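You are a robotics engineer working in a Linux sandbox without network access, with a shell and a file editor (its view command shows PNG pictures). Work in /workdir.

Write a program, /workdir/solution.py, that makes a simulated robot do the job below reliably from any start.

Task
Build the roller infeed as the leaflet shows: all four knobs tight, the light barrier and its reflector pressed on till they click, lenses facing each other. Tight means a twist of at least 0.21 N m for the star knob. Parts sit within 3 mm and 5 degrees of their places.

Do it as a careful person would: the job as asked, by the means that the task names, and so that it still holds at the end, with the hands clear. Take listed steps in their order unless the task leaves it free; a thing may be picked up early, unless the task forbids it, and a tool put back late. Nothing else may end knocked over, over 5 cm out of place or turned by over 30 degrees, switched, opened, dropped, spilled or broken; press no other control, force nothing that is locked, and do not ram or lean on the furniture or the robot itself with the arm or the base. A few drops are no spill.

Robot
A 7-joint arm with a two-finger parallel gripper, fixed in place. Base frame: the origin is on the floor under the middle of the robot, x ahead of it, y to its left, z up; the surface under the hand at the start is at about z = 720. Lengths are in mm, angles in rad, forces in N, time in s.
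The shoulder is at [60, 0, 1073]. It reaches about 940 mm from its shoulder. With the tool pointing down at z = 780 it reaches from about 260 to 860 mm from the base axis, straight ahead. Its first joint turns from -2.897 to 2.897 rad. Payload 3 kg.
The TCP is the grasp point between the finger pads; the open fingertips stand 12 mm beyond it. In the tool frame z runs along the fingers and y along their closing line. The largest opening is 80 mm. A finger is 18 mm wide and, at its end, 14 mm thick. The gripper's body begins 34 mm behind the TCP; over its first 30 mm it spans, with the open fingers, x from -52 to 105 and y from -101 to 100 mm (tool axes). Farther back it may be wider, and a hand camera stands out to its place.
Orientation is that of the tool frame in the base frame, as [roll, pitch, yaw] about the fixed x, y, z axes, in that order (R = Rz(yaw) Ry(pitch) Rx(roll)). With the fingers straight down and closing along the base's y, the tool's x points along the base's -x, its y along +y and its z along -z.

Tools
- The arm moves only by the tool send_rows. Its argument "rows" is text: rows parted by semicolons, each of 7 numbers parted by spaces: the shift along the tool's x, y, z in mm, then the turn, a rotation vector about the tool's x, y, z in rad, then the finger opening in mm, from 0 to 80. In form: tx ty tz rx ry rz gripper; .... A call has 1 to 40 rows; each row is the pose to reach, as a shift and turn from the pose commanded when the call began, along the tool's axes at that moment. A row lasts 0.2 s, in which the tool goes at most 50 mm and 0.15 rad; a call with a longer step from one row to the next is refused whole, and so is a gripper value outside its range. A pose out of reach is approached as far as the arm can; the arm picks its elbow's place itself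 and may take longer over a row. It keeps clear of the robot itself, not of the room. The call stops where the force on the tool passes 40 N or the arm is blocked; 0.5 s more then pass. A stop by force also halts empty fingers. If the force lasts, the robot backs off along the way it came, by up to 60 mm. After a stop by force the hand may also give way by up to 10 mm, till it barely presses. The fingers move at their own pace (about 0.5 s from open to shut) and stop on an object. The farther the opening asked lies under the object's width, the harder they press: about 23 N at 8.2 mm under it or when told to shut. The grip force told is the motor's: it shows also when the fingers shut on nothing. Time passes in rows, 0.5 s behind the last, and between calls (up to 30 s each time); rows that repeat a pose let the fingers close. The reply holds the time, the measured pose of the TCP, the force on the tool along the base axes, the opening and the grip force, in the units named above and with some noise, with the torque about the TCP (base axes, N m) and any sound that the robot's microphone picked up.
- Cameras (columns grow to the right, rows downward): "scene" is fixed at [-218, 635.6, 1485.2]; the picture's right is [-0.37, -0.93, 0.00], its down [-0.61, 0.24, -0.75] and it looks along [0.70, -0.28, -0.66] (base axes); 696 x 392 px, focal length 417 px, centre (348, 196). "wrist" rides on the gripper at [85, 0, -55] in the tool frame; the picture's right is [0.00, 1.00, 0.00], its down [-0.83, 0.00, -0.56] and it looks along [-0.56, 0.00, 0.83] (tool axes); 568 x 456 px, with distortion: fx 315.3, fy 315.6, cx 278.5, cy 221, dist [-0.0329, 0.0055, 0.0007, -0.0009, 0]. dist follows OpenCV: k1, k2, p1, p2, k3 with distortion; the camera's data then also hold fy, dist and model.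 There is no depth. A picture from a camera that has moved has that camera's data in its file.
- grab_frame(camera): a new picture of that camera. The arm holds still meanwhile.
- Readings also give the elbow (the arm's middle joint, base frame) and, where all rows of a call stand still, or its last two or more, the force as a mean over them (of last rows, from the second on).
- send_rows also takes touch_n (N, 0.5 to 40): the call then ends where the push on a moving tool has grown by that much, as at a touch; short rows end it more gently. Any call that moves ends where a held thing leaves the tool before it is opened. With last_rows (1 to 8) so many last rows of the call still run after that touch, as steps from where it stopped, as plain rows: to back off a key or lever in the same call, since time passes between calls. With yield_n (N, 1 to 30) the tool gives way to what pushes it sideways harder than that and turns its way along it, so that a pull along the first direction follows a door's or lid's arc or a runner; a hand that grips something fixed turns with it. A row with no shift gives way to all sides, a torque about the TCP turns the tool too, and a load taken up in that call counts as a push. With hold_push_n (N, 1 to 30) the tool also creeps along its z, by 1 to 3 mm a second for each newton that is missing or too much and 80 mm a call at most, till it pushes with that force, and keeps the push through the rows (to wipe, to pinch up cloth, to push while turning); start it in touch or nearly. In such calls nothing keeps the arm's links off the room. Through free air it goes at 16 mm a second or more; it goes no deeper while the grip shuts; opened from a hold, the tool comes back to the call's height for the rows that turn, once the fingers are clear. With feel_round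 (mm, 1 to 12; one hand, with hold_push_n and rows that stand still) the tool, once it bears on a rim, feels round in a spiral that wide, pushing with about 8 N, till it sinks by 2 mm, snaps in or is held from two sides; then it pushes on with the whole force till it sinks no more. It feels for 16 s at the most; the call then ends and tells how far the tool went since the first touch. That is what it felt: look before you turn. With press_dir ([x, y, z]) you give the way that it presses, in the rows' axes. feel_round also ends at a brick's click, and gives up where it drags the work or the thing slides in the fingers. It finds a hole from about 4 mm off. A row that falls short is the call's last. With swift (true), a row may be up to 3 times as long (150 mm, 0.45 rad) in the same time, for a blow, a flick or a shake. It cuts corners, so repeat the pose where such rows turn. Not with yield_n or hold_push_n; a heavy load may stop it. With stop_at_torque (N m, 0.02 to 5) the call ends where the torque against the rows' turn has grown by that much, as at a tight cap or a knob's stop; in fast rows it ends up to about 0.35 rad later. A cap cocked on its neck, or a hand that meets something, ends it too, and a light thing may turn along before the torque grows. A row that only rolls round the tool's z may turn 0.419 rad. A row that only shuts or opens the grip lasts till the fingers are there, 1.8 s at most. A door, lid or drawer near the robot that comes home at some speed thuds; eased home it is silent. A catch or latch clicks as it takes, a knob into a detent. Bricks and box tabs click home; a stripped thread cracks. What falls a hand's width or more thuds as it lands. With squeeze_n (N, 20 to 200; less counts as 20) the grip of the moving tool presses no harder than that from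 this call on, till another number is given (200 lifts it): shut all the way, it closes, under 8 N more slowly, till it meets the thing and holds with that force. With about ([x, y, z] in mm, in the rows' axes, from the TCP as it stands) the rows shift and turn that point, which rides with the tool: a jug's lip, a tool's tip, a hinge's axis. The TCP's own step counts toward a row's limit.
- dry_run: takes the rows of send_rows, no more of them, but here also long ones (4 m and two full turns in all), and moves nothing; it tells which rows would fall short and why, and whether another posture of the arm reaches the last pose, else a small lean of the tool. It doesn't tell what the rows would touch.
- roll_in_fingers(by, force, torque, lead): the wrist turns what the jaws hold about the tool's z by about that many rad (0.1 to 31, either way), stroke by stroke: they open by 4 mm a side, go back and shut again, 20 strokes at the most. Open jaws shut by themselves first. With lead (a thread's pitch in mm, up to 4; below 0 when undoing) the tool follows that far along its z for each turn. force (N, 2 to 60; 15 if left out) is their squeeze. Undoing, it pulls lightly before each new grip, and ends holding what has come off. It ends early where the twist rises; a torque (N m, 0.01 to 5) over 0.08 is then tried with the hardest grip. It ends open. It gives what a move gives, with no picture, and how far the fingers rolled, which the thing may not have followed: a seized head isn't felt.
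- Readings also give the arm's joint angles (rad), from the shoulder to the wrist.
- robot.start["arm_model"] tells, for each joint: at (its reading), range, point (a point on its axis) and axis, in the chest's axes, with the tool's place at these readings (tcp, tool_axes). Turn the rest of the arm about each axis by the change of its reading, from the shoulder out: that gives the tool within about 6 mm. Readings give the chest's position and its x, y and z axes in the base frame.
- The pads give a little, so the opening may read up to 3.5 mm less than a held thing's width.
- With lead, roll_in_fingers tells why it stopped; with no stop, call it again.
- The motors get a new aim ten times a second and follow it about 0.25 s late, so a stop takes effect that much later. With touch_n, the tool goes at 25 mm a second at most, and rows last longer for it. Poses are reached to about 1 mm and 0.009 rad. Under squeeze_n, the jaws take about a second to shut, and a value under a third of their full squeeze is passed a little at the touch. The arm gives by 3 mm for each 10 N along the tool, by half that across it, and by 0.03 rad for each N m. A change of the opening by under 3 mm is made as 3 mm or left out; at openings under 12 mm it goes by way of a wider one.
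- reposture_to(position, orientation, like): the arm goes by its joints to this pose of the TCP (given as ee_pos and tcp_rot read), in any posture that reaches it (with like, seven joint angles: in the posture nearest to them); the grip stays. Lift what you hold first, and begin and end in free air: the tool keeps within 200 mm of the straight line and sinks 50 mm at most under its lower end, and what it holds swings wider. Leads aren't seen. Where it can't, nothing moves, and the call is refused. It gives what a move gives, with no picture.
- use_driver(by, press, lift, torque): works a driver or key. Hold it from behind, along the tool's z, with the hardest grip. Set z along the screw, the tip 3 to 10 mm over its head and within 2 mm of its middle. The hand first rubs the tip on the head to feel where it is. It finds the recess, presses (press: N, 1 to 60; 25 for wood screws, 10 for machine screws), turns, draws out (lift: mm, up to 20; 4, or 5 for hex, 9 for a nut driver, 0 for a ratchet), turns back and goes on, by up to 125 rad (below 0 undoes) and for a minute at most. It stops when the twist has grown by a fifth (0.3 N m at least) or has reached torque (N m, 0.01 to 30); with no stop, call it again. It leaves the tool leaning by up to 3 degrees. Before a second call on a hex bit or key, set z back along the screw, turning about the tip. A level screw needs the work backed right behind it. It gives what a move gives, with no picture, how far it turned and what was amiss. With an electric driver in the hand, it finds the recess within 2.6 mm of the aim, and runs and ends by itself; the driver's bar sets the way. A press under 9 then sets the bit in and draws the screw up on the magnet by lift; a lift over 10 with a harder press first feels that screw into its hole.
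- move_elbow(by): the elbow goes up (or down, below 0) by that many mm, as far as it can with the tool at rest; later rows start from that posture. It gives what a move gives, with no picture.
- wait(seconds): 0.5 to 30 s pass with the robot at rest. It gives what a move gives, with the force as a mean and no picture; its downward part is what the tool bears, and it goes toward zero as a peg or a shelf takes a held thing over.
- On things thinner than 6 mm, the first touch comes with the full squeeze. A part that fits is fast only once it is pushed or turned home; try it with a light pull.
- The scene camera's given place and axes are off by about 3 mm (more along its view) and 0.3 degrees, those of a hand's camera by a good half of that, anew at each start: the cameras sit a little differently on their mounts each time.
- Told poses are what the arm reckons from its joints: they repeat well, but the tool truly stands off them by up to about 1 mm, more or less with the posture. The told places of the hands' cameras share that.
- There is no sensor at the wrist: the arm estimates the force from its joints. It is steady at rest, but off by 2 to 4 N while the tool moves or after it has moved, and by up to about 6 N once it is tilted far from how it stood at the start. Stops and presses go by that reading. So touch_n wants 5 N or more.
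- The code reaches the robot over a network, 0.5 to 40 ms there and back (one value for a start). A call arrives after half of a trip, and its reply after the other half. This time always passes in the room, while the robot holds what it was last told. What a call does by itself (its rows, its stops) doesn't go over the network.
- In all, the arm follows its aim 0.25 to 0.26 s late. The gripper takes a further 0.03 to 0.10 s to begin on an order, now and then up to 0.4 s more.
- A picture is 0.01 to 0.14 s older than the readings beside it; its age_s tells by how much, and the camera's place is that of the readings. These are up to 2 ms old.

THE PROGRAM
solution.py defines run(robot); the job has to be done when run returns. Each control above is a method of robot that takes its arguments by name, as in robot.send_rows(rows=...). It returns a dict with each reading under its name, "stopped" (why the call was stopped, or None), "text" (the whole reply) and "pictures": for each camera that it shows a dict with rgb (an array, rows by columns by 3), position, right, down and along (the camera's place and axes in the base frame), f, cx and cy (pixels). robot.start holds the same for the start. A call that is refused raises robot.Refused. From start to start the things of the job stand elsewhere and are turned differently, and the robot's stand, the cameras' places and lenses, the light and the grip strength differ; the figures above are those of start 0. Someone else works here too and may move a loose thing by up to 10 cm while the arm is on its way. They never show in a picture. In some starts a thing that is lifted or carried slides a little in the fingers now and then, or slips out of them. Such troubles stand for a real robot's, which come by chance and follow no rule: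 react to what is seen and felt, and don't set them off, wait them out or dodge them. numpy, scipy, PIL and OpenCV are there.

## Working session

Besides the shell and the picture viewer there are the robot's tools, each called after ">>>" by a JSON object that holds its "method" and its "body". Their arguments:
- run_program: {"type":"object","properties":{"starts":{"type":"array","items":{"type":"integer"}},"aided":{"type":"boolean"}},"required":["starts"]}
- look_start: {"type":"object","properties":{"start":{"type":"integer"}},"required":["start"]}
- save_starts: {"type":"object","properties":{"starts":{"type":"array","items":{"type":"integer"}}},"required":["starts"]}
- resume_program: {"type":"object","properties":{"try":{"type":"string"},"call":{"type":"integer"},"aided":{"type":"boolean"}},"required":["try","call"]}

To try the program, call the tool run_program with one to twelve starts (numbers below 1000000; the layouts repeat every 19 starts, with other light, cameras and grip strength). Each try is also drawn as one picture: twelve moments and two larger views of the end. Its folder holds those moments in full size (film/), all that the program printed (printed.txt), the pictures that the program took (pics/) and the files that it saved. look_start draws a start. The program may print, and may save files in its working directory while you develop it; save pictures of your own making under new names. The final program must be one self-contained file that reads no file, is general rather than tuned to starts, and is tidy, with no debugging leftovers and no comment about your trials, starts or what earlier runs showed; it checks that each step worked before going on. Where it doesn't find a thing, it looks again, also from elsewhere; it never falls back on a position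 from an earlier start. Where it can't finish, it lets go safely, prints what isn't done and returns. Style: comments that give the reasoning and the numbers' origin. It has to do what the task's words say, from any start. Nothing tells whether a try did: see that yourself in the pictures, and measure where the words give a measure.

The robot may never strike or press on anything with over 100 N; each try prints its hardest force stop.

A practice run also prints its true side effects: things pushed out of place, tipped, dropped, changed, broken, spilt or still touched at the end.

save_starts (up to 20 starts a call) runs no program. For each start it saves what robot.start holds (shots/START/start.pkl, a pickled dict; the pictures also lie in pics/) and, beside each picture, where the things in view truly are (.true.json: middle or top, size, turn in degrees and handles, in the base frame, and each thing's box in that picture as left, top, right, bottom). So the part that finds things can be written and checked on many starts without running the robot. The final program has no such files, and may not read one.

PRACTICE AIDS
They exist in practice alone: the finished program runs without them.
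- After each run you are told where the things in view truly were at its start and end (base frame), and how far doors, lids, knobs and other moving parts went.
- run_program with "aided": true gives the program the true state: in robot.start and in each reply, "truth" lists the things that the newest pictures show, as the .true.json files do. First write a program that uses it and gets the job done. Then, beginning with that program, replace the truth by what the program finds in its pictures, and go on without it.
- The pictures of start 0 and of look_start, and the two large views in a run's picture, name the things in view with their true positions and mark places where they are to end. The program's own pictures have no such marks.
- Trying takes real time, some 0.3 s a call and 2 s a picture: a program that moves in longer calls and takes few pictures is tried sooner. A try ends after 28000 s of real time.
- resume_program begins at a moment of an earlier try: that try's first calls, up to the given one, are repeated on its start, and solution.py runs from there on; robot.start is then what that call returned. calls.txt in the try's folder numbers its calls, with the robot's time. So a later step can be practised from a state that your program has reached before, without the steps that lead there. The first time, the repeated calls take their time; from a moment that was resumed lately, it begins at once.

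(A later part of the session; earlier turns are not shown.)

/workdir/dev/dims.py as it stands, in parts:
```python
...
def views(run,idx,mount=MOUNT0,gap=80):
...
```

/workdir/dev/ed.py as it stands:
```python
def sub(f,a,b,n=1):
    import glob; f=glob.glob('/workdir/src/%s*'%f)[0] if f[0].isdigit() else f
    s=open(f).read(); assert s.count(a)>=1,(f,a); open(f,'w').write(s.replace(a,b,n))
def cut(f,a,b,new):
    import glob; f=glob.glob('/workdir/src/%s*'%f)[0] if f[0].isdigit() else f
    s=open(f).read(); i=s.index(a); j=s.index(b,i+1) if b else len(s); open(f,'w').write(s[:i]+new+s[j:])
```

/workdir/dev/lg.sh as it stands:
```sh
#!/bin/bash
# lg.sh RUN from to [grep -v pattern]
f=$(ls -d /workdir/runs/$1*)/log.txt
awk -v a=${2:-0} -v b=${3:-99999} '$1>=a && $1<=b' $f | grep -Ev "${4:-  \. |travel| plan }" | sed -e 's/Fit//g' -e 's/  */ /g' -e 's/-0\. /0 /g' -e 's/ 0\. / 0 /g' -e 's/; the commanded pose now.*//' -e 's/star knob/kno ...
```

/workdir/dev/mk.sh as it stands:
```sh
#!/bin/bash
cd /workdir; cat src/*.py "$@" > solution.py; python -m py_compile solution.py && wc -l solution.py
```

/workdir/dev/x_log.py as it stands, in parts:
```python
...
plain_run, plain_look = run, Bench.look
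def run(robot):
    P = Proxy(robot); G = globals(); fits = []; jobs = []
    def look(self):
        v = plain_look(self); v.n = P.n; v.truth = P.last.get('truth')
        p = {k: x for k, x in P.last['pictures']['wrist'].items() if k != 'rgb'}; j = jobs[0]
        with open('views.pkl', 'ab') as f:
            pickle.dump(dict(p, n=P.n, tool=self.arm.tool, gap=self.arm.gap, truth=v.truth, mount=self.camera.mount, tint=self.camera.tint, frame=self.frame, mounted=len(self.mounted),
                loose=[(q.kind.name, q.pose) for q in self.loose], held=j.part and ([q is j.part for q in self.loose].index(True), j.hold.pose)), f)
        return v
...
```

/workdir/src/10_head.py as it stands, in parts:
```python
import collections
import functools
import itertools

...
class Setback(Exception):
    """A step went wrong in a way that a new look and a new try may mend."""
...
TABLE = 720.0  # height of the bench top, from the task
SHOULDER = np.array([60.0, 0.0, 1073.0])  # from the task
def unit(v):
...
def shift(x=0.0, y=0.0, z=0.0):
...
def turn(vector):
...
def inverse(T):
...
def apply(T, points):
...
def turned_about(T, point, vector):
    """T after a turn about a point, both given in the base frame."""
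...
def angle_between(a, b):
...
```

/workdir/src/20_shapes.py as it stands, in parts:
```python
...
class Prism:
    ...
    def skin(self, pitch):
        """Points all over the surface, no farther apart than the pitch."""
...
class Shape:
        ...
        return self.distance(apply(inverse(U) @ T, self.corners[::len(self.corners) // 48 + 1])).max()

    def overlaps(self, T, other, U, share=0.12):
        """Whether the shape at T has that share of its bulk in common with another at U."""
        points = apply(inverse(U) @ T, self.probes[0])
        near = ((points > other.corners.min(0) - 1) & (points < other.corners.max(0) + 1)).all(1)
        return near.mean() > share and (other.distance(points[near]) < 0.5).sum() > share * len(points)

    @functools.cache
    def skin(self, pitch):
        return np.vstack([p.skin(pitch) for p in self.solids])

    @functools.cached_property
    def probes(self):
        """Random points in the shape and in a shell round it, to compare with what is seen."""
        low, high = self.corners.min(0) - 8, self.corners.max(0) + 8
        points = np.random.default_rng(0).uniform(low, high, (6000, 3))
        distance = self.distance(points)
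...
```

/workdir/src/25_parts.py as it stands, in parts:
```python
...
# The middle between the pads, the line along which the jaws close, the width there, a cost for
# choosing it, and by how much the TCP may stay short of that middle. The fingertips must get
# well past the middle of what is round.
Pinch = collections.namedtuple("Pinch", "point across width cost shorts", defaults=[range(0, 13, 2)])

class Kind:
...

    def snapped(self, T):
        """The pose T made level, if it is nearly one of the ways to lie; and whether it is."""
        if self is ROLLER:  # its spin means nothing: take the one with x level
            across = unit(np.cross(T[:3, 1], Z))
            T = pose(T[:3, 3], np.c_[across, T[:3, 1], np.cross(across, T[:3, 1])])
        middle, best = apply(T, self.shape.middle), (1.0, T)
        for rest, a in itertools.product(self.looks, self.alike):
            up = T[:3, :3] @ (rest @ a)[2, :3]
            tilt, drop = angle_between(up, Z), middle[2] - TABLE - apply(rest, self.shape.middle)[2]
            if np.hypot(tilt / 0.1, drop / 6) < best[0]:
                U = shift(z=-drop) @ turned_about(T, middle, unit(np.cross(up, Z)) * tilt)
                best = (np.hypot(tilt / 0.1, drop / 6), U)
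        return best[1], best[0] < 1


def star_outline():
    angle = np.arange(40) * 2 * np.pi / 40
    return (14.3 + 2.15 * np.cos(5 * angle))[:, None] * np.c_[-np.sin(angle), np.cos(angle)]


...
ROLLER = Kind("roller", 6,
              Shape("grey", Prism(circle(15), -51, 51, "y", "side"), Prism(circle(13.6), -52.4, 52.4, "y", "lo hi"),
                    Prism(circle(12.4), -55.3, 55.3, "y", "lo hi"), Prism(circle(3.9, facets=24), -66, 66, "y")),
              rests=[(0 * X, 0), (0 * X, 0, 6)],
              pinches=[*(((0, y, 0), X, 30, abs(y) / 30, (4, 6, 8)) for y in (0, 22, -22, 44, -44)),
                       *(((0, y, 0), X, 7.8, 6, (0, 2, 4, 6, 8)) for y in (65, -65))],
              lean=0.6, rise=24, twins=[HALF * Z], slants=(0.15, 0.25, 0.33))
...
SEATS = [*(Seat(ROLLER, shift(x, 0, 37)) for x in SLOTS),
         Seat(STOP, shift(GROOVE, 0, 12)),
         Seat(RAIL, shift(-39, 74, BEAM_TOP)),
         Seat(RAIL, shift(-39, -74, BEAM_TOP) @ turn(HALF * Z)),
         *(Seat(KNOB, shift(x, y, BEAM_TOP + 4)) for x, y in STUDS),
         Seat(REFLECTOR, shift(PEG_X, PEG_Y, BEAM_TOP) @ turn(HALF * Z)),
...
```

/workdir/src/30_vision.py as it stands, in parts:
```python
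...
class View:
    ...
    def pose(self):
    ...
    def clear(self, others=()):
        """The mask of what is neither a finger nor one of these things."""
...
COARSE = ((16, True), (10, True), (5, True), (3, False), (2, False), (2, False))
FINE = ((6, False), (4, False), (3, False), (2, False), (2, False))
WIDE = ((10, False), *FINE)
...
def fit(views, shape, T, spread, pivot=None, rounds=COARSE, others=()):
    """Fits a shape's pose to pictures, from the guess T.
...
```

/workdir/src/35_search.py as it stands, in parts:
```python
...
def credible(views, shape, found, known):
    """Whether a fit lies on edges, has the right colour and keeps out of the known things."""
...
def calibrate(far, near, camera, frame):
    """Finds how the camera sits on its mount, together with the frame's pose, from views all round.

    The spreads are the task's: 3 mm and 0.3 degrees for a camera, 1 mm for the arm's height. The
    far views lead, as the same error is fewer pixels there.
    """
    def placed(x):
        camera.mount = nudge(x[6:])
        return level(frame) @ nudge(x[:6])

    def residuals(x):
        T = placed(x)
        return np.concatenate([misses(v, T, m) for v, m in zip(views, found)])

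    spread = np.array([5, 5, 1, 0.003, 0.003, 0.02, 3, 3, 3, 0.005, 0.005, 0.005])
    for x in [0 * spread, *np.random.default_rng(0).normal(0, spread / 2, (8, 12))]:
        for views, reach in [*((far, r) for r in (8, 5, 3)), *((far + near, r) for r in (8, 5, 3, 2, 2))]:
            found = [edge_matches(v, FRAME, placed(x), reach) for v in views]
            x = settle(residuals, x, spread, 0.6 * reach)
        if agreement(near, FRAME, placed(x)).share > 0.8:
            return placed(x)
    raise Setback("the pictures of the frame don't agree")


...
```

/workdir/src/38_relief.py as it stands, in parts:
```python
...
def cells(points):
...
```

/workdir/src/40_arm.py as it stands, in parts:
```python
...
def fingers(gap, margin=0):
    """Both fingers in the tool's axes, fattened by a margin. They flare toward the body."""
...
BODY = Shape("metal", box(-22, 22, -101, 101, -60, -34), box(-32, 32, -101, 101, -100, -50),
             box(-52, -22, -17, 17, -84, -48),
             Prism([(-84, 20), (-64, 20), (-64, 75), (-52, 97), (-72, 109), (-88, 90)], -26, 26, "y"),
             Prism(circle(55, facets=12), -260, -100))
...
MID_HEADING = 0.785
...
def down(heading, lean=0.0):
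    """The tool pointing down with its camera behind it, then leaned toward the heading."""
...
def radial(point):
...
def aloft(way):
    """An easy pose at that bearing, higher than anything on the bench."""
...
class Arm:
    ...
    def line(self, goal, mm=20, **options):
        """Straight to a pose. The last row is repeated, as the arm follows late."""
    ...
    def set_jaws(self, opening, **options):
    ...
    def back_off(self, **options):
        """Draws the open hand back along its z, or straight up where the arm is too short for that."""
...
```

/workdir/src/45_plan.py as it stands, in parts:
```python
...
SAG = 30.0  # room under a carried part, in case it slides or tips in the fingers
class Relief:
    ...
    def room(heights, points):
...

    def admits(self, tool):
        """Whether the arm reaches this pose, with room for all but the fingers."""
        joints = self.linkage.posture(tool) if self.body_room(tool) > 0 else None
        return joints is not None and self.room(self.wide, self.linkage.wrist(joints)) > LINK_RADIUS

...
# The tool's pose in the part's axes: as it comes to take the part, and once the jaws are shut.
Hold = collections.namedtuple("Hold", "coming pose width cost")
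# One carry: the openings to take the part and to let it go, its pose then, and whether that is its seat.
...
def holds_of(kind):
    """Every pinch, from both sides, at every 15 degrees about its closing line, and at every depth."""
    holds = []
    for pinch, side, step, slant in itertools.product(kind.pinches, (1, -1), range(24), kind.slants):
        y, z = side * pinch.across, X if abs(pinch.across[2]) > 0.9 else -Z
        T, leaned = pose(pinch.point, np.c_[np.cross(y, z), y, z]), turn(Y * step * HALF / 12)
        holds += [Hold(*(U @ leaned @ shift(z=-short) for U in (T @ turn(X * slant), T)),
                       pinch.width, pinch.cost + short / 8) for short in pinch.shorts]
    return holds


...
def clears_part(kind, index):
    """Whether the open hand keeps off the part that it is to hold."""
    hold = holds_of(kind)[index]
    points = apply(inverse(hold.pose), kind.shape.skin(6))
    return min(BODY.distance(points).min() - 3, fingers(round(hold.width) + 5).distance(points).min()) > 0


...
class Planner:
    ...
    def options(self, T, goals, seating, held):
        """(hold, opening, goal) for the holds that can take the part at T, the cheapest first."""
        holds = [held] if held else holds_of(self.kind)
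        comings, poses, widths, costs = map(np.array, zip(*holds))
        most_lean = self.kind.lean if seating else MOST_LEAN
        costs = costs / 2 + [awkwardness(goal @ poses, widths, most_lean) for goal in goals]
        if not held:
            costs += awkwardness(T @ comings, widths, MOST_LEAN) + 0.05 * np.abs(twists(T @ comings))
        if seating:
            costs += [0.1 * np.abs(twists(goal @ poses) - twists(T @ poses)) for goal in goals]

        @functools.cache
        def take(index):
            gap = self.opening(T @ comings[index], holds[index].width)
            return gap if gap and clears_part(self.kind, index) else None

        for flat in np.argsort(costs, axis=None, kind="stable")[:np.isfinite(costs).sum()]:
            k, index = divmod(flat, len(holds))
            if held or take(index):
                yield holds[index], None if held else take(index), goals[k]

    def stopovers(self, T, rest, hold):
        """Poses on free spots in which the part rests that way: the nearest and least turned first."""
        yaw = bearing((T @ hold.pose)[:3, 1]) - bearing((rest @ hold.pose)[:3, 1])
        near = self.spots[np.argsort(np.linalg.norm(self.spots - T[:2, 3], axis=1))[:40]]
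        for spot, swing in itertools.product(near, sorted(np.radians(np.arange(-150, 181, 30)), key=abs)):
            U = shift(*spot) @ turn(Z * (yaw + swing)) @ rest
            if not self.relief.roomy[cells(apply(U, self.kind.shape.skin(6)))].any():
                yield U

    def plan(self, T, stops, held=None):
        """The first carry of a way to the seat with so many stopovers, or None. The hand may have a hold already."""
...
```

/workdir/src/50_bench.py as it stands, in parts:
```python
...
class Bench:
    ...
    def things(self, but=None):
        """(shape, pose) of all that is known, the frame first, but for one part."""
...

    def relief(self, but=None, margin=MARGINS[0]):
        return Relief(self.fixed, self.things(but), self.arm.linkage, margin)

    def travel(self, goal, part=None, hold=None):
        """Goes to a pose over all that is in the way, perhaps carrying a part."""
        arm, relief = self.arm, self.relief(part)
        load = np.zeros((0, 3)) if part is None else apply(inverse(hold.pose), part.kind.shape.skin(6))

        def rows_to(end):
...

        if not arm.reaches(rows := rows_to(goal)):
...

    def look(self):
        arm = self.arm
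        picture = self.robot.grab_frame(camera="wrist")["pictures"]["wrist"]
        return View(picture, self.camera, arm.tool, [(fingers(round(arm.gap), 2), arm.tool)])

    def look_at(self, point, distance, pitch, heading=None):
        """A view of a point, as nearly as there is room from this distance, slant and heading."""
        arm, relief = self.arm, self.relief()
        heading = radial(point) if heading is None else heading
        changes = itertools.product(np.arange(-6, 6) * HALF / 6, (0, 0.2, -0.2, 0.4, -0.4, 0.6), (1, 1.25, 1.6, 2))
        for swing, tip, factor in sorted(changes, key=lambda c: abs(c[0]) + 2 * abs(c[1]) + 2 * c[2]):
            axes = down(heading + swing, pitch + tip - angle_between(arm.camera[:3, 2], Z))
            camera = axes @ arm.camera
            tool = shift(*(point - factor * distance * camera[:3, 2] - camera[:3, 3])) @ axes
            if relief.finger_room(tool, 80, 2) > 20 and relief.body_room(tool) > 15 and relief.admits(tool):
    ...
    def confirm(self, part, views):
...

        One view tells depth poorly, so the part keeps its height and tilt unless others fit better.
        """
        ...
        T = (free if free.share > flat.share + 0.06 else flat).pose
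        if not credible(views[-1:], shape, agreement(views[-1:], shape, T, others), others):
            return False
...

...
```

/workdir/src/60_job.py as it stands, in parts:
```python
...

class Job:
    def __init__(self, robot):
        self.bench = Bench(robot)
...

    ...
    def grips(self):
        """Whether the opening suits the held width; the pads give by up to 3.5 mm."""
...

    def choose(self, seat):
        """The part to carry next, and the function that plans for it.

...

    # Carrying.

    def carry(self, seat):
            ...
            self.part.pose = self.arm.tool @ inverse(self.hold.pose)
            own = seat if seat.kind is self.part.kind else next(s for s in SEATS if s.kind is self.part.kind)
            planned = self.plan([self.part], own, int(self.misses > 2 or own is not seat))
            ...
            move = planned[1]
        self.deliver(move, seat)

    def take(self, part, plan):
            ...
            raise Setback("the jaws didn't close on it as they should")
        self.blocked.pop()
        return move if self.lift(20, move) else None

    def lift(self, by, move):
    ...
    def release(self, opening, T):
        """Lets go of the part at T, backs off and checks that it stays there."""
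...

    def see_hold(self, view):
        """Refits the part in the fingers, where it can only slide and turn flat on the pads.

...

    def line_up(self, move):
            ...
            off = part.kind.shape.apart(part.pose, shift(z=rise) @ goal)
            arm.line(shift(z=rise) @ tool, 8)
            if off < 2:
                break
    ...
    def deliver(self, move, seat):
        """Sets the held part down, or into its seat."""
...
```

```bash
cd /workdir/dev && cp -r ../src ../src_bak_031 && cat > e50.py <<'EOF'
from ed import *
# 1 calibrate
sub('35','''    The spreads are the task's: 3 mm and 0.3 degrees for a camera, 1 mm for the arm's height. The
    far views lead, as the same error is fewer pixels there.''','''    The camera's spreads are the task's 3 mm and 0.3 degrees. The frame is held on the bench top, or
    its height would trade off against the camera's. The far views lead, as the same error is fewer
    pixels there.''')
sub('35','[5, 5, 1, 0.003, 0.003, 0.02,','[5, 5, 0.1, 0.003, 0.003, 0.02,')
# 2 snapped
cut('25','    def snapped(self, T):','def star_outline','''    def snapped(self, T, tolerance=1):
        """The level ways to lie that are near T, the nearest first; then T itself.

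        A tolerance of 1 is what a fit may be off by: 0.1 rad of tilt, or 6 mm of height.
        """
        if self is ROLLER:  # its spin means nothing: take the one with x level
            across = unit(np.cross(T[:3, 1], Z))
            T = pose(T[:3, 3], np.c_[across, T[:3, 1], np.cross(across, T[:3, 1])])
        middle, near = apply(T, self.shape.middle), []
        for rest in {tuple((look @ a)[2].round(2)): look @ a for look in self.looks for a in self.alike}.values():
            up = T[:3, :3] @ rest[2, :3]
            tilt, drop = angle_between(up, Z), middle[2] - TABLE - apply(rest, self.shape.middle)[2]
            if (off := np.hypot(tilt / 0.1, drop / 6)) < tolerance:
                near.append((off, shift(z=-drop) @ turned_about(T, middle, unit(np.cross(up, Z)) * tilt)))
        return [U for _, U in sorted(near, key=lambda pair: pair[0])] + [T]


''')
cut('50','''        One view tells depth poorly, so the part keeps''','''        if not credible(views[-1:]''','''        One view tells depth poorly. So the freer a fit is, the more it must gain to be taken, and
        one that sinks into the bench comes last.
        """
        shape, others = part.kind.shape, self.things(part)

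        def rated(T, spread, rounds, handicap):
            found = fit(views, shape, T, spread, rounds=rounds, others=others)
            sunk = apply(found.pose, shape.corners)[:, 2].min() < TABLE - 2
            return found.share - handicap - 0.2 * sunk, found.pose

        def best(fits):
            return max(fits, key=lambda pair: pair[0])

        free = best(rated(part.pose, (8, 8, 4, 0.05, 0.05, 0.3), rounds, 0.09) for rounds in (WIDE, COARSE))
        guesses = [(part.pose, WIDE), (part.pose, COARSE), *((T, WIDE) for T in part.kind.snapped(free[1], 3)[:-1][:3])]
        flat = best(rated(T, (8, 8, 0.02, 0.0003, 0.0003, 0.3), rounds, 0.03) for T, rounds in guesses)
        _, T = best([rated(part.pose, (1, 1, 0.02, 0.0003, 0.0003, 0.03), FINE[1:], 0), flat, free])
''')
# 4 firm
sub('25','''# choosing it, and by how much the TCP may stay short of that middle. The fingertips must get
# well past the middle of what is round.
Pinch = collections.namedtuple("Pinch", "point across width cost shorts", defaults=[range(0, 13, 2)])''','''# choosing it, by how much the TCP may stay short of that middle, and whether the part keeps from
# drooping. The fingertips must get well past the middle of what is round.
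Pinch = collections.namedtuple("Pinch", "point across width cost shorts firm", defaults=[range(0, 13, 2), True])''')
sub('25','X, 7.8, 6, (0, 2, 4, 6, 8)) for','X, 7.8, 6, (0, 2, 4, 6, 8), False) for')
sub('45','"coming pose width cost")','"coming pose width cost firm")')
sub('45','pinch.width, pinch.cost + short / 8) for','pinch.width, pinch.cost + short / 8, pinch.firm) for')
sub('45','comings, poses, widths, costs = map','comings, poses, widths, costs, _ = map')
sub('50','''        load = np.zeros((0, 3)) if part is None else apply(inverse(hold.pose), part.kind.shape.skin(6))
''','''        load = np.zeros((0, 3)) if part is None else carried(part.kind, hold)
''')
sub('45','''@functools.cache
def clears_part''','''def carried(kind, hold):
    """Points on a held part in the tool's axes, wherever it may hang."""
    droops = [0] if hold.firm else [0, 0.5, -0.5]
    return np.vstack([apply(turn(Y * droop) @ inverse(hold.pose), kind.shape.skin(6)) for droop in droops])


@functools.cache
def clears_part''')
sub('45','''    points = apply(inverse(hold.pose), kind.shape.skin(6))
    return min(BODY''','''    points = apply(inverse(hold.pose), kind.shape.skin(6))
    return min(BODY''')
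# 6 stopover order
sub('45','''    def admits(self, tool):''','''    def handiest(self, spots, point):
        """The spots in order: near the point, with nothing high round them, and at an easy reach."""
        stretch = (np.abs(np.linalg.norm(spots - SHOULDER[:2], axis=1) - 520) - 100).clip(0)
        return spots[np.argsort(np.linalg.norm(spots - point[:2], axis=1) + 2 * self.wide[cells(spots)] + 4 * stretch)]

    def admits(self, tool):''')
sub('45','''        near = self.spots[np.argsort(np.linalg.norm(self.spots - T[:2, 3], axis=1))[:40]]
''','''        near = self.relief.handiest(self.spots, T[:3, 3])[:40]
''')
sub('45','the nearest and least turned first','the handiest and least turned first')
sub('60','''        self.blocked.pop()
        for _ in range(4):
''','''        self.blocked.pop()
        for _ in range(4 if self.hold.firm else 0):  # a part that droops comes level as it is set down
''')
sub('60','''            arm.line(shift(z=rise) @ tool, 8)
''','''            if arm.line(shift(z=rise) @ tool, 8, touch_n=15):
                raise Setback("it met something on its way down")
''')
cut('60','    def choose(self, seat):','    # Carrying.','''    def clearing(self, part, point):
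        """The function that plans how a part gets out of the way round a point."""
        spots = self.bench.spots[np.linalg.norm(self.bench.spots - point[:2], axis=1) > 170]
        return lambda: self.plan([part], seat_of(part), 1, spots)

    def choose(self, seat):
        """The part to carry next, and the function that plans for it.

        A part that the seat's own part would wall in is cleared away first, and so is one that
        leaves the hand no room. One that has fallen on the frame goes before its like.
        """
        bench, place = self.bench, apply(self.bench.frame, seat.pose[:3, 3])
        for part in bench.near(place, 150):
            if part.kind is not seat.kind:
                bench.mounted.append(seat)
                walled_in = not self.plan([part], seat_of(part))
                bench.mounted.pop()
                if walled_in and self.clearing(part, place)():
                    return part, self.clearing(part, place)
        parts = [p for p in bench.near(place) if p.kind is seat.kind]
        fallen = [p for p in parts if (np.abs(apply(inverse(bench.frame), p.middle)[:2]) < (155, 90)).all()]
        self.focus = parts[0].middle if parts else place
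        if not parts:
            raise Setback("none is to be seen")
        if planned := self.plan(fallen, seat) or self.plan(parts, seat):
            return planned[0], lambda: self.plan([planned[0]], seat)
        for point in (parts[0].middle, place):
            for other in bench.near(point, 150):
                bench.loose.remove(other)
                hinders = other is not parts[0] and self.plan(parts[:1], seat)
                bench.loose.append(other)
                if hinders and self.clearing(other, point)():
                    return other, self.clearing(other, point)
        return parts[0], lambda: self.plan(parts[:1], seat)  # a closer look may show more room

''')
cut('60','''            own = seat if seat.kind''','''        self.deliver(move, seat)''','''            own = seat if seat.kind is self.part.kind else seat_of(self.part)
            planned = self.misses < 5 and self.plan([self.part], own, int(self.misses > 2 or own is not seat))
            if not planned:
                self.put_down()
                raise Setback("it had to be put down anyhow")
            move = planned[1]
''')
sub('60','''class Job:
''','''def seat_of(part):
    return next(seat for seat in SEATS if seat.kind is part.kind)


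class Job:
''')
sub('60','''    def see_hold(self, view):''','''    def put_down(self):
        """Sets the held part down on open bench, however it sits in the fingers, and lets go."""
        bench, arm, part = self.bench, self.arm, self.part
        relief, load = bench.relief(part), carried(part.kind, self.hold)
        height = max(load[:, 2].max(), 15)
        for spot, swing in itertools.product(relief.handiest(bench.spots, arm.aim[:3, 3]), np.arange(-2, 3)):
            tool = shift(*spot, TABLE + height) @ down(radial([*spot, 0]) + MID_HEADING + 0.7 * swing)
            footprint = apply(tool, np.r_[load, fingers(80).skin(6)])
            if not relief.roomy[cells(footprint)].any() and relief.admits(tool):
                bench.travel(shift(z=SAG) @ tool, part, self.hold)
                arm.line(shift(z=12 - height) @ tool, 3, touch_n=8)
                self.blocked.clear()
                return self.release(80, arm.tool @ inverse(self.hold.pose))
        raise Setback("no place to set it down")

    def see_hold(self, view):''')
cut('60','''        arm = self.arm
        if self.part and self.grips():
            arm.line(shift(z=TABLE''','''def run(robot)''','''        arm = self.arm
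        with contextlib.suppress(Setback):
            if self.part and self.grips():
                self.put_down()
        if arm.opening == 0:  # it must be let go where it is: gently, on whatever lies below
            if self.part and self.grips():
                arm.line(shift(z=TABLE - arm.aim[2, 3]) @ arm.aim, 5, touch_n=6)
            arm.set_jaws(min(arm.gap + 10, 80))
            arm.back_off()
        self.bench.travel(aloft(radial(arm.aim[:3, 3])))


''')
sub('10','import collections\n','import collections\nimport contextlib\n')
sub('50','''    def relief(self, but=None''','''    def near(self, point, radius=np.inf):
        """The loose parts within that radius of a point, the nearest first."""
        ranked = sorted(self.loose, key=lambda part: np.linalg.norm(part.middle - point))
        return [part for part in ranked if np.linalg.norm(part.middle - point) < radius]

    def relief(self, but=None''')
EOF
python e50.py && cd .. && dev/mk.sh dev/x_log.py && cat dev/rv.py && dev/lg.sh 030_start0 155 260
```

```text
2132 solution.py
from sv import *
import time
def views_of(run):
    d=glob.glob('/workdir/runs/%s*'%run)[0]; out={}
    with open(d+'/views.pkl','rb') as f:
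        while True:
            try: p=pickle.load(f)
            except EOFError: break
            p['dir']=d; out[p['n']]=p
    for p,f in zip(list(out.values())[::-1],sorted(glob.glob(d+'/pics/*_wrist.png'),key=lambda f:-int(os.path.basename(f).split('_')[0]))): p['file']=f
    return out
def view_of(p):
    if 'rgb' not in p: p['rgb']=cv2.imread(p['file'])[...,::-1]
    c=Camera(); c.mount,c.tint=p['mount'],p['tint']; v=View(p,c,p['tool'],[(fingers(round(p['gap']),2),p['tool'])]); v.n=p['n']; return v
def things_of(p):
    L=[(NAMES[n].shape,T) for n,T in p['loose']]
    if p['held']: L[p['held'][0]]=(L[p['held'][0]][0],p['tool']@inverse(p['held'][1]))
    return [(FRAME,p['frame'])]+[(s.kind.shape,p['frame']@s.pose) for s in SEATS[:p['mounted']]]+L
if __name__=='__main__':
    A=views_of(sys.argv[1]); ims=[]; sc=float(sys.argv[3]) if len(sys.argv)>3 else 1.5
    for n in eval(sys.argv[2]):
        n=min(k for k in A if k>=n); v=view_of(A[n]); th=things_of(A[n]); im=draw(v,th if len(sys.argv)<5 else [],sc,th); cv2.putText(im,str(n),(5,20),0,0.7,(0,0,255),2); ims.append(im)
    mont(ims,min(len(ims),int(2000/(568*sc))),'/workdir/v/a.png')
155 confirm [roller@[578.2 387.7 757.2] [v155]] -> True [(0.96/140) (0.98/137)]x5 moved [ 0.63 -0.26 0 0 0 0 ] truth off [-0.8 -0.3 0.2] yaw -45.0 tilt 27
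155 === FILL seat4 roller
158 confirm [roller@[228.7 498.3 741. ] [v158]] -> True [(0.85/172) (0.83/174)]x6 moved [-0.07 -0.72 0 0 0. 0 ] truth off [-1.3 0.3 0 ] yaw 44.0 tilt 0
160 confirm [roller@[228.9 498.1 741. ] [v158 v160]] -> True [(0.92/332) (0.98/161)]x6 moved [-0.05 0.31 0 0 0 0 ] truth off [-1.1 0.1 0 ] yaw 44.0 tilt 0
163 lift [20 Move(hold [ 0 -65. 4. 2.22 2.22 0 ] w8 take 23.8 leave 23.8 goal [400. 220. 735. 0 0 -2.38] lean 0 stop)] -> True 
165 see_hold [v165]  [(0.10/176) (0.93/197)]x3 slid [ 2.74 0.4 -1.7 0 -0.34 0 ] truth off [-0.2 -0.5 0.9] yaw 44.0 tilt 20
```

```bash
cd /workdir && ls -d runs/030_start0*; wc -l runs/030_start0*/log.txt; dev/lg.sh 030_start0 120 175 | cut -c1-170; tail -5 runs/030_start0*/log.txt | cut -c1-200; cat runs/030_start0*/printed.txt | tail -30
```

```text
runs/030_start0
264 runs/030_start0/log.txt
120 confirm [roller@[545.9 421.7 756.7] [v120]] -> True [(0.87/212) (0.87/213)]x5 moved [ 0.12 0.72 0.01 0 0 0 ] truth off [-0.1 0.7 -0.3] yaw 135.0 tilt 0
120 === FILL seat3 roller
124 confirm [roller@[465.5 727.6 735. ] [v124]] -> True [(0.91/155) (0.93/155)]x6 moved [ 0.06 1.25 0 0 0 0 ] truth off [-0.5 0.6 0 ] yaw -12.0 tilt 0
126 confirm [roller@[465.4 727.5 735. ] [v124 v126]] -> True [(0.87/216) (0.70/63)]x6 moved [-0.02 -0.02 0 0 0. 0 ] truth off [-0.6 0.5 0 ] yaw -12.0 tilt 0
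129 lift [20 Move(hold [ 0 -65. 4. 2.22 -2.22 0 ] w8 take 13.8 leave 23.8 goal [460. 730. 735. 0 0. -0.74] lean 0 stop)] -> True 
131 see_hold [v131]  [(0.42/24) (0.82/34)]x3 slid [-0.51 0.13 -0.26 0 0.07 -0.01] truth off [-0.2 0.4 -0.1] yaw -43.0 tilt 20
133 see_hold [v133]  [(0.82/34) (0.85/34)]x2 slid [ 0.07 -0.26 0.11 0 0. 0 ] truth off [ 0.2 0.5 -0.1] yaw -43.0 tilt 20
135 lower [[460. 730. 735. 0 0. -0.74] 1.50]  off [-1.36 1.04 -0.4 0 0. 0 ]
138 confirm [roller@[459.5 731.8 735. ] [v138]] -> True [(0.91/146) (0.94/143)]x6 moved [-1.61 0.95 0 0 0 0 ] truth off [-0.5 -0.2 0 ] yaw -43.0 tilt 18
141 confirm [roller@[459.2 731.7 735. ] [v141]] -> True [(0.91/158) (0.91/158)]x6 moved [-0.1 -0.22 0 0 0 0 ] truth off [-0.8 -0.3 0 ] yaw -43.0 tilt 18
143 confirm [roller@[459.4 731.7 735. ] [v141 v143]] -> True [(0.92/342) (0.92/181)]x6 moved [ 0.08 0.11 0 0 0 0 ] truth off [-0.6 -0.3 0 ] yaw -43.0 tilt 18
146 lift [20 Move(hold [ 0 -44. 4. 2.22 -2.22 0 ] w30 take 46 leave 36 goal [578.46 387.93 756.94 0 0 -0.78] lean 0 SEAT)] -> True 
148 see_hold [v148]  [(0.71/145) (0.62/136)]x2 slid [-0.02 0.67 0.17 0 0 0.01] truth off [-1.4 0 0.5] yaw -45.0 tilt 19
148 frame_in [v148] -> [572.53 393.9 720.08 0 0 -0.78] [(0.86/600) (0.86/600)]x1 d [-0.45 0.14 0.15 -2.85 2.1 0.41]
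150 see_hold [v150]  [(0.78/145) (0.78/145)]x2 slid [-0.01 -0.1 0.09 0 0 0 ] truth off [-0.5 0.9 0.5] yaw -45.0 tilt 19
150 frame_in [v150] -> [572.12 393.89 720.22 0 0 -0.78] [(0.82/497) (0.82/497)]x1 d [-0.73 -0.16 0.29 -2.63 1.06 0.43]
152 lower [[577.93 388.37 757.22 0 0 -0.78] 0]  off [-0.06 0.13 -0.3 0 0. 0 ]
155 confirm [roller@[578.2 387.7 757.2] [v155]] -> True [(0.96/140) (0.98/137)]x5 moved [ 0.63 -0.26 0 0 0 0 ] truth off [-0.8 -0.3 0.2] yaw -45.0 tilt 27
155 === FILL seat4 roller
158 confirm [roller@[228.7 498.3 741. ] [v158]] -> True [(0.85/172) (0.83/174)]x6 moved [-0.07 -0.72 0 0 0. 0 ] truth off [-1.3 0.3 0 ] yaw 44.0 tilt 0
160 confirm [roller@[228.9 498.1 741. ] [v158 v160]] -> True [(0.92/332) (0.98/161)]x6 moved [-0.05 0.31 0 0 0 0 ] truth off [-1.1 0.1 0 ] yaw 44.0 tilt 0
163 lift [20 Move(hold [ 0 -65. 4. 2.22 2.22 0 ] w8 take 23.8 leave 23.8 goal [400. 220. 735. 0 0 -2.38] lean 0 stop)] -> True 
165 see_hold [v165]  [(0.10/176) (0.93/197)]x3 slid [ 2.74 0.4 -1.7 0 -0.34 0 ] truth off [-0.2 -0.5 0.9] yaw 44.0 tilt 20
 172  307  300   . send 34 {'touch_n': 6} [376.0, 362.2, 760.3] F [-1.2, 0.4, 1.8] Tz 0.15 gap 7.6 q3 0.00  stops so far: 1, the hardest at 40 N stopped in row 27: the force on the tool changed by as 
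 173  308  301   . send 3  [376.0, 362.2, 760.2] F [-1.5, 0.6, 1.2] Tz 0.13 gap 17.5 q3 0.00  stops so far: 1, the hardest at 40 N
 174  308  303   . send 6  [375.5, 362.1, 795.2] F [-2.3, 1.3, -0.3] Tz 0.06 gap 17.5 q3 0.01  stops so far: 1, the hardest at 40 N
 175  309  306   . send 14  [373.8, 361.4, 1079.9] F [-2.3, 0.4, -0.1] Tz 0.11 gap 17.5 q3 0.01  stops so far: 1, the hardest at 40 N
 175  309  306 travel [[ 375.6   361.66 1080.      1.3    -2.86   -0.  ]] -> None  err [ 0.5   0.5   0.1   0.59 -2.    1.71]
roller: the part slipped out of the fingers
roller: stopped in row 4: the force on the tool passed its limit at 40 N (the readings are from after the stop); the commanded pose is now the measured one
roller: no place to set it down
roller: no place to set it down
roller: no place to set it down
roller: no place to set it down
roller: no place to set it down
roller: no place to set it down
roller: no place to set it down
roller: no place to set it down
roller: no place to set it down
roller: no place to set it down
roller: no place to set it down
roller: no place to set it down
roller: no place to set it down
roller: no place to set it down
roller: no place to set it down
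Stopped: no try with the roller worked.
Not mounted: roller, roller, end stop, guide rail, guide rail, star knob, star knob, star knob, star knob, reflector, light barrier.
calls 175 real 309 sim 306 {'grab': 31, 'send': 84, 'repo': 3}
```

```bash
cd /workdir && dev/lg.sh 030_start0 85 119 | cut -c1-190; cat dev/sv.py | head -40
```

```text
86 confirm [roller@[479. 487.3 756.8] [v86]] -> True [(0.87/211) (0.86/214)]x5 moved [-0.6 -0.09 0 0. 0 0 ] truth off [-1. 0.3 -0.2] yaw -45.0 tilt 0
86 === FILL seat1 roller
89 confirm [roller@[264.8 532.7 741. ] [v89]] -> True [(0.90/172) (0.87/174)]x6 moved [-0.12 0.33 -0.01 0 0 0 ] truth off [-1.2 -0.3 0 ] yaw 44.0 tilt 0
91 confirm [roller@[265. 532.9 741. ] [v89 v91]] -> True [(0.86/405) (0.84/234)]x6 moved [ 0.28 0.04 0 0 0 0 ] truth off [-1. -0.1 0 ] yaw 44.0 tilt 0
94 lift [20 Move(hold [ 0 0. 4. 2.22 -2.22 0 ] w30 take 36 leave 36 goal [511.67 454.08 756.85 0 0 -0.78] lean 0 SEAT)] -> True 
96 see_hold [v96]  [(0.81/226) (0.78/228)]x2 slid [ 0.47 0.75 0.28 0 0 0 ] truth off [-1. 0.6 0.1] yaw -44.0 tilt 0
96 frame_in [v96] -> [572.98 393.85 719.47 0 0 -0.78] [(0.90/308) (0.90/308)]x1 d [-0.09 0.42 -0.46 -0.49 -0.29 -0.93]
98 see_hold [v98]  [(0.83/228) (0.81/227)]x2 slid [ 0.04 0.27 -0.19 0 0. 0 ] truth off [-1. 0.5 0 ] yaw -45.0 tilt 1
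98 frame_in [v98] -> [572.97 393.86 719.65 0 0 -0.78] [(0.91/287) (0.91/287)]x1 d [-0.11 0.42 -0.28 -1.09 0.94 -0.86]
100 lower [[512. 454.51 756.65 0 0 -0.78] 0]  off [-0.16 0.3 0.46 0 0 0 ]
103 confirm [roller@[512.4 454.8 756.7] [v103]] -> True [(0.87/208) (0.86/218)]x5 moved [ 0.07 0.45 0.01 0 0 0 ] truth off [-0.6 0.8 -0.3] yaw -45.0 tilt 0
103 === FILL seat2 roller
106 confirm [roller@[271.4 319.3 735. ] [v106]] -> True [(0.89/170) (0.86/173)]x6 moved [ 0.16 0.98 0 0 0 0 ] truth off [-1.6 0.3 0 ] yaw -135.0 tilt 0
108 confirm [roller@[271.5 319.2 735. ] [v106 v108]] -> True [(0.86/408) (0.84/232)]x6 moved [-0.03 -0.13 0 0 0 0. ] truth off [-1.5 0.2 0 ] yaw -135.0 tilt 0
111 lift [20 Move(hold [ 0 0. 4. 2.22 -2.22 0 ] w30 take 46 leave 36 goal [545.06 421. 756.9 0 0 -0.78] lean 0 SEAT)] -> True 
113 see_hold [v113]  [(0.85/229) (0.82/229)]x2 slid [0.6 0.29 0.34 0 0. 0 ] truth off [-0.2 0.1 0.3] yaw 136.0 tilt 1
113 frame_in [v113] -> [573.07 393.33 719.69 0 0 -0.78] [(0.76/551) (0.76/551)]x1 d [ 0.34 0.12 -0.24 -3.27 1.75 0.04]
115 see_hold [v115]  [(0.85/229) (0.83/229)]x2 slid [-0.03 0.25 -0.27 0 0. 0 ] truth off [-0.4 0.6 0.3] yaw 135.0 tilt 1
115 frame_in [v115] -> [572.88 393.81 719.61 0 0 -0.78] [(0.67/497) (0.67/497)]x1 d [-0.13 0.32 -0.32 -2.11 2.31 0.4 ]
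117 lower [[545.3 421.31 756.66 0 0 -0.78] 0]  off [ 0.09 0.72 0.08 0 0. -0.01]
from lib import *
np.set_printoptions(suppress=True,precision=2,linewidth=200)
def load(start):
    d=glob.glob('/workdir/runs/02[01]_start%d'%start)[0]
    return [pickle.load(open(f,'rb')) for f in sorted(glob.glob(d+'/view*.pkl'))]
NAMES={k.name:k for k in KINDS}
def truth_pose(t):
    c=np.array(t['centre'],float); y=np.radians(t['yaw']); n=t['name']
    if n=='roller': return shift(*c)@turn(Z*y)
    if n in('roller frame','guide rail','end stop'): return shift(c[0],c[1],TABLE)@turn(Z*y)
    if n=='star knob': y-=np.pi/2
    return shift(*c)@turn(Z*y)@turn(X*np.pi/2)@shift(0,0,-20.8)
def all_truth(P):
    out=[]
    for p in P:
        for t in p['truth']:
            if not any(u['name']==t['name'] and np.linalg.norm(np.subtract(u['centre'],t['centre']))<10 for u in out): out.append(t)
    return out
if __name__=='__main__':
    P=load(int(sys.argv[1])); idx=eval(sys.argv[2])
    ims=[np.asarray(P[i]['rgb'])[...,2::-1] for i in idx]
    while len(ims)%3: ims.append(ims[0]*0)
    cv2.imwrite('/workdir/v/a.png',np.vstack([np.hstack(ims[k:k+3]) for k in range(0,len(ims),3)]))
```

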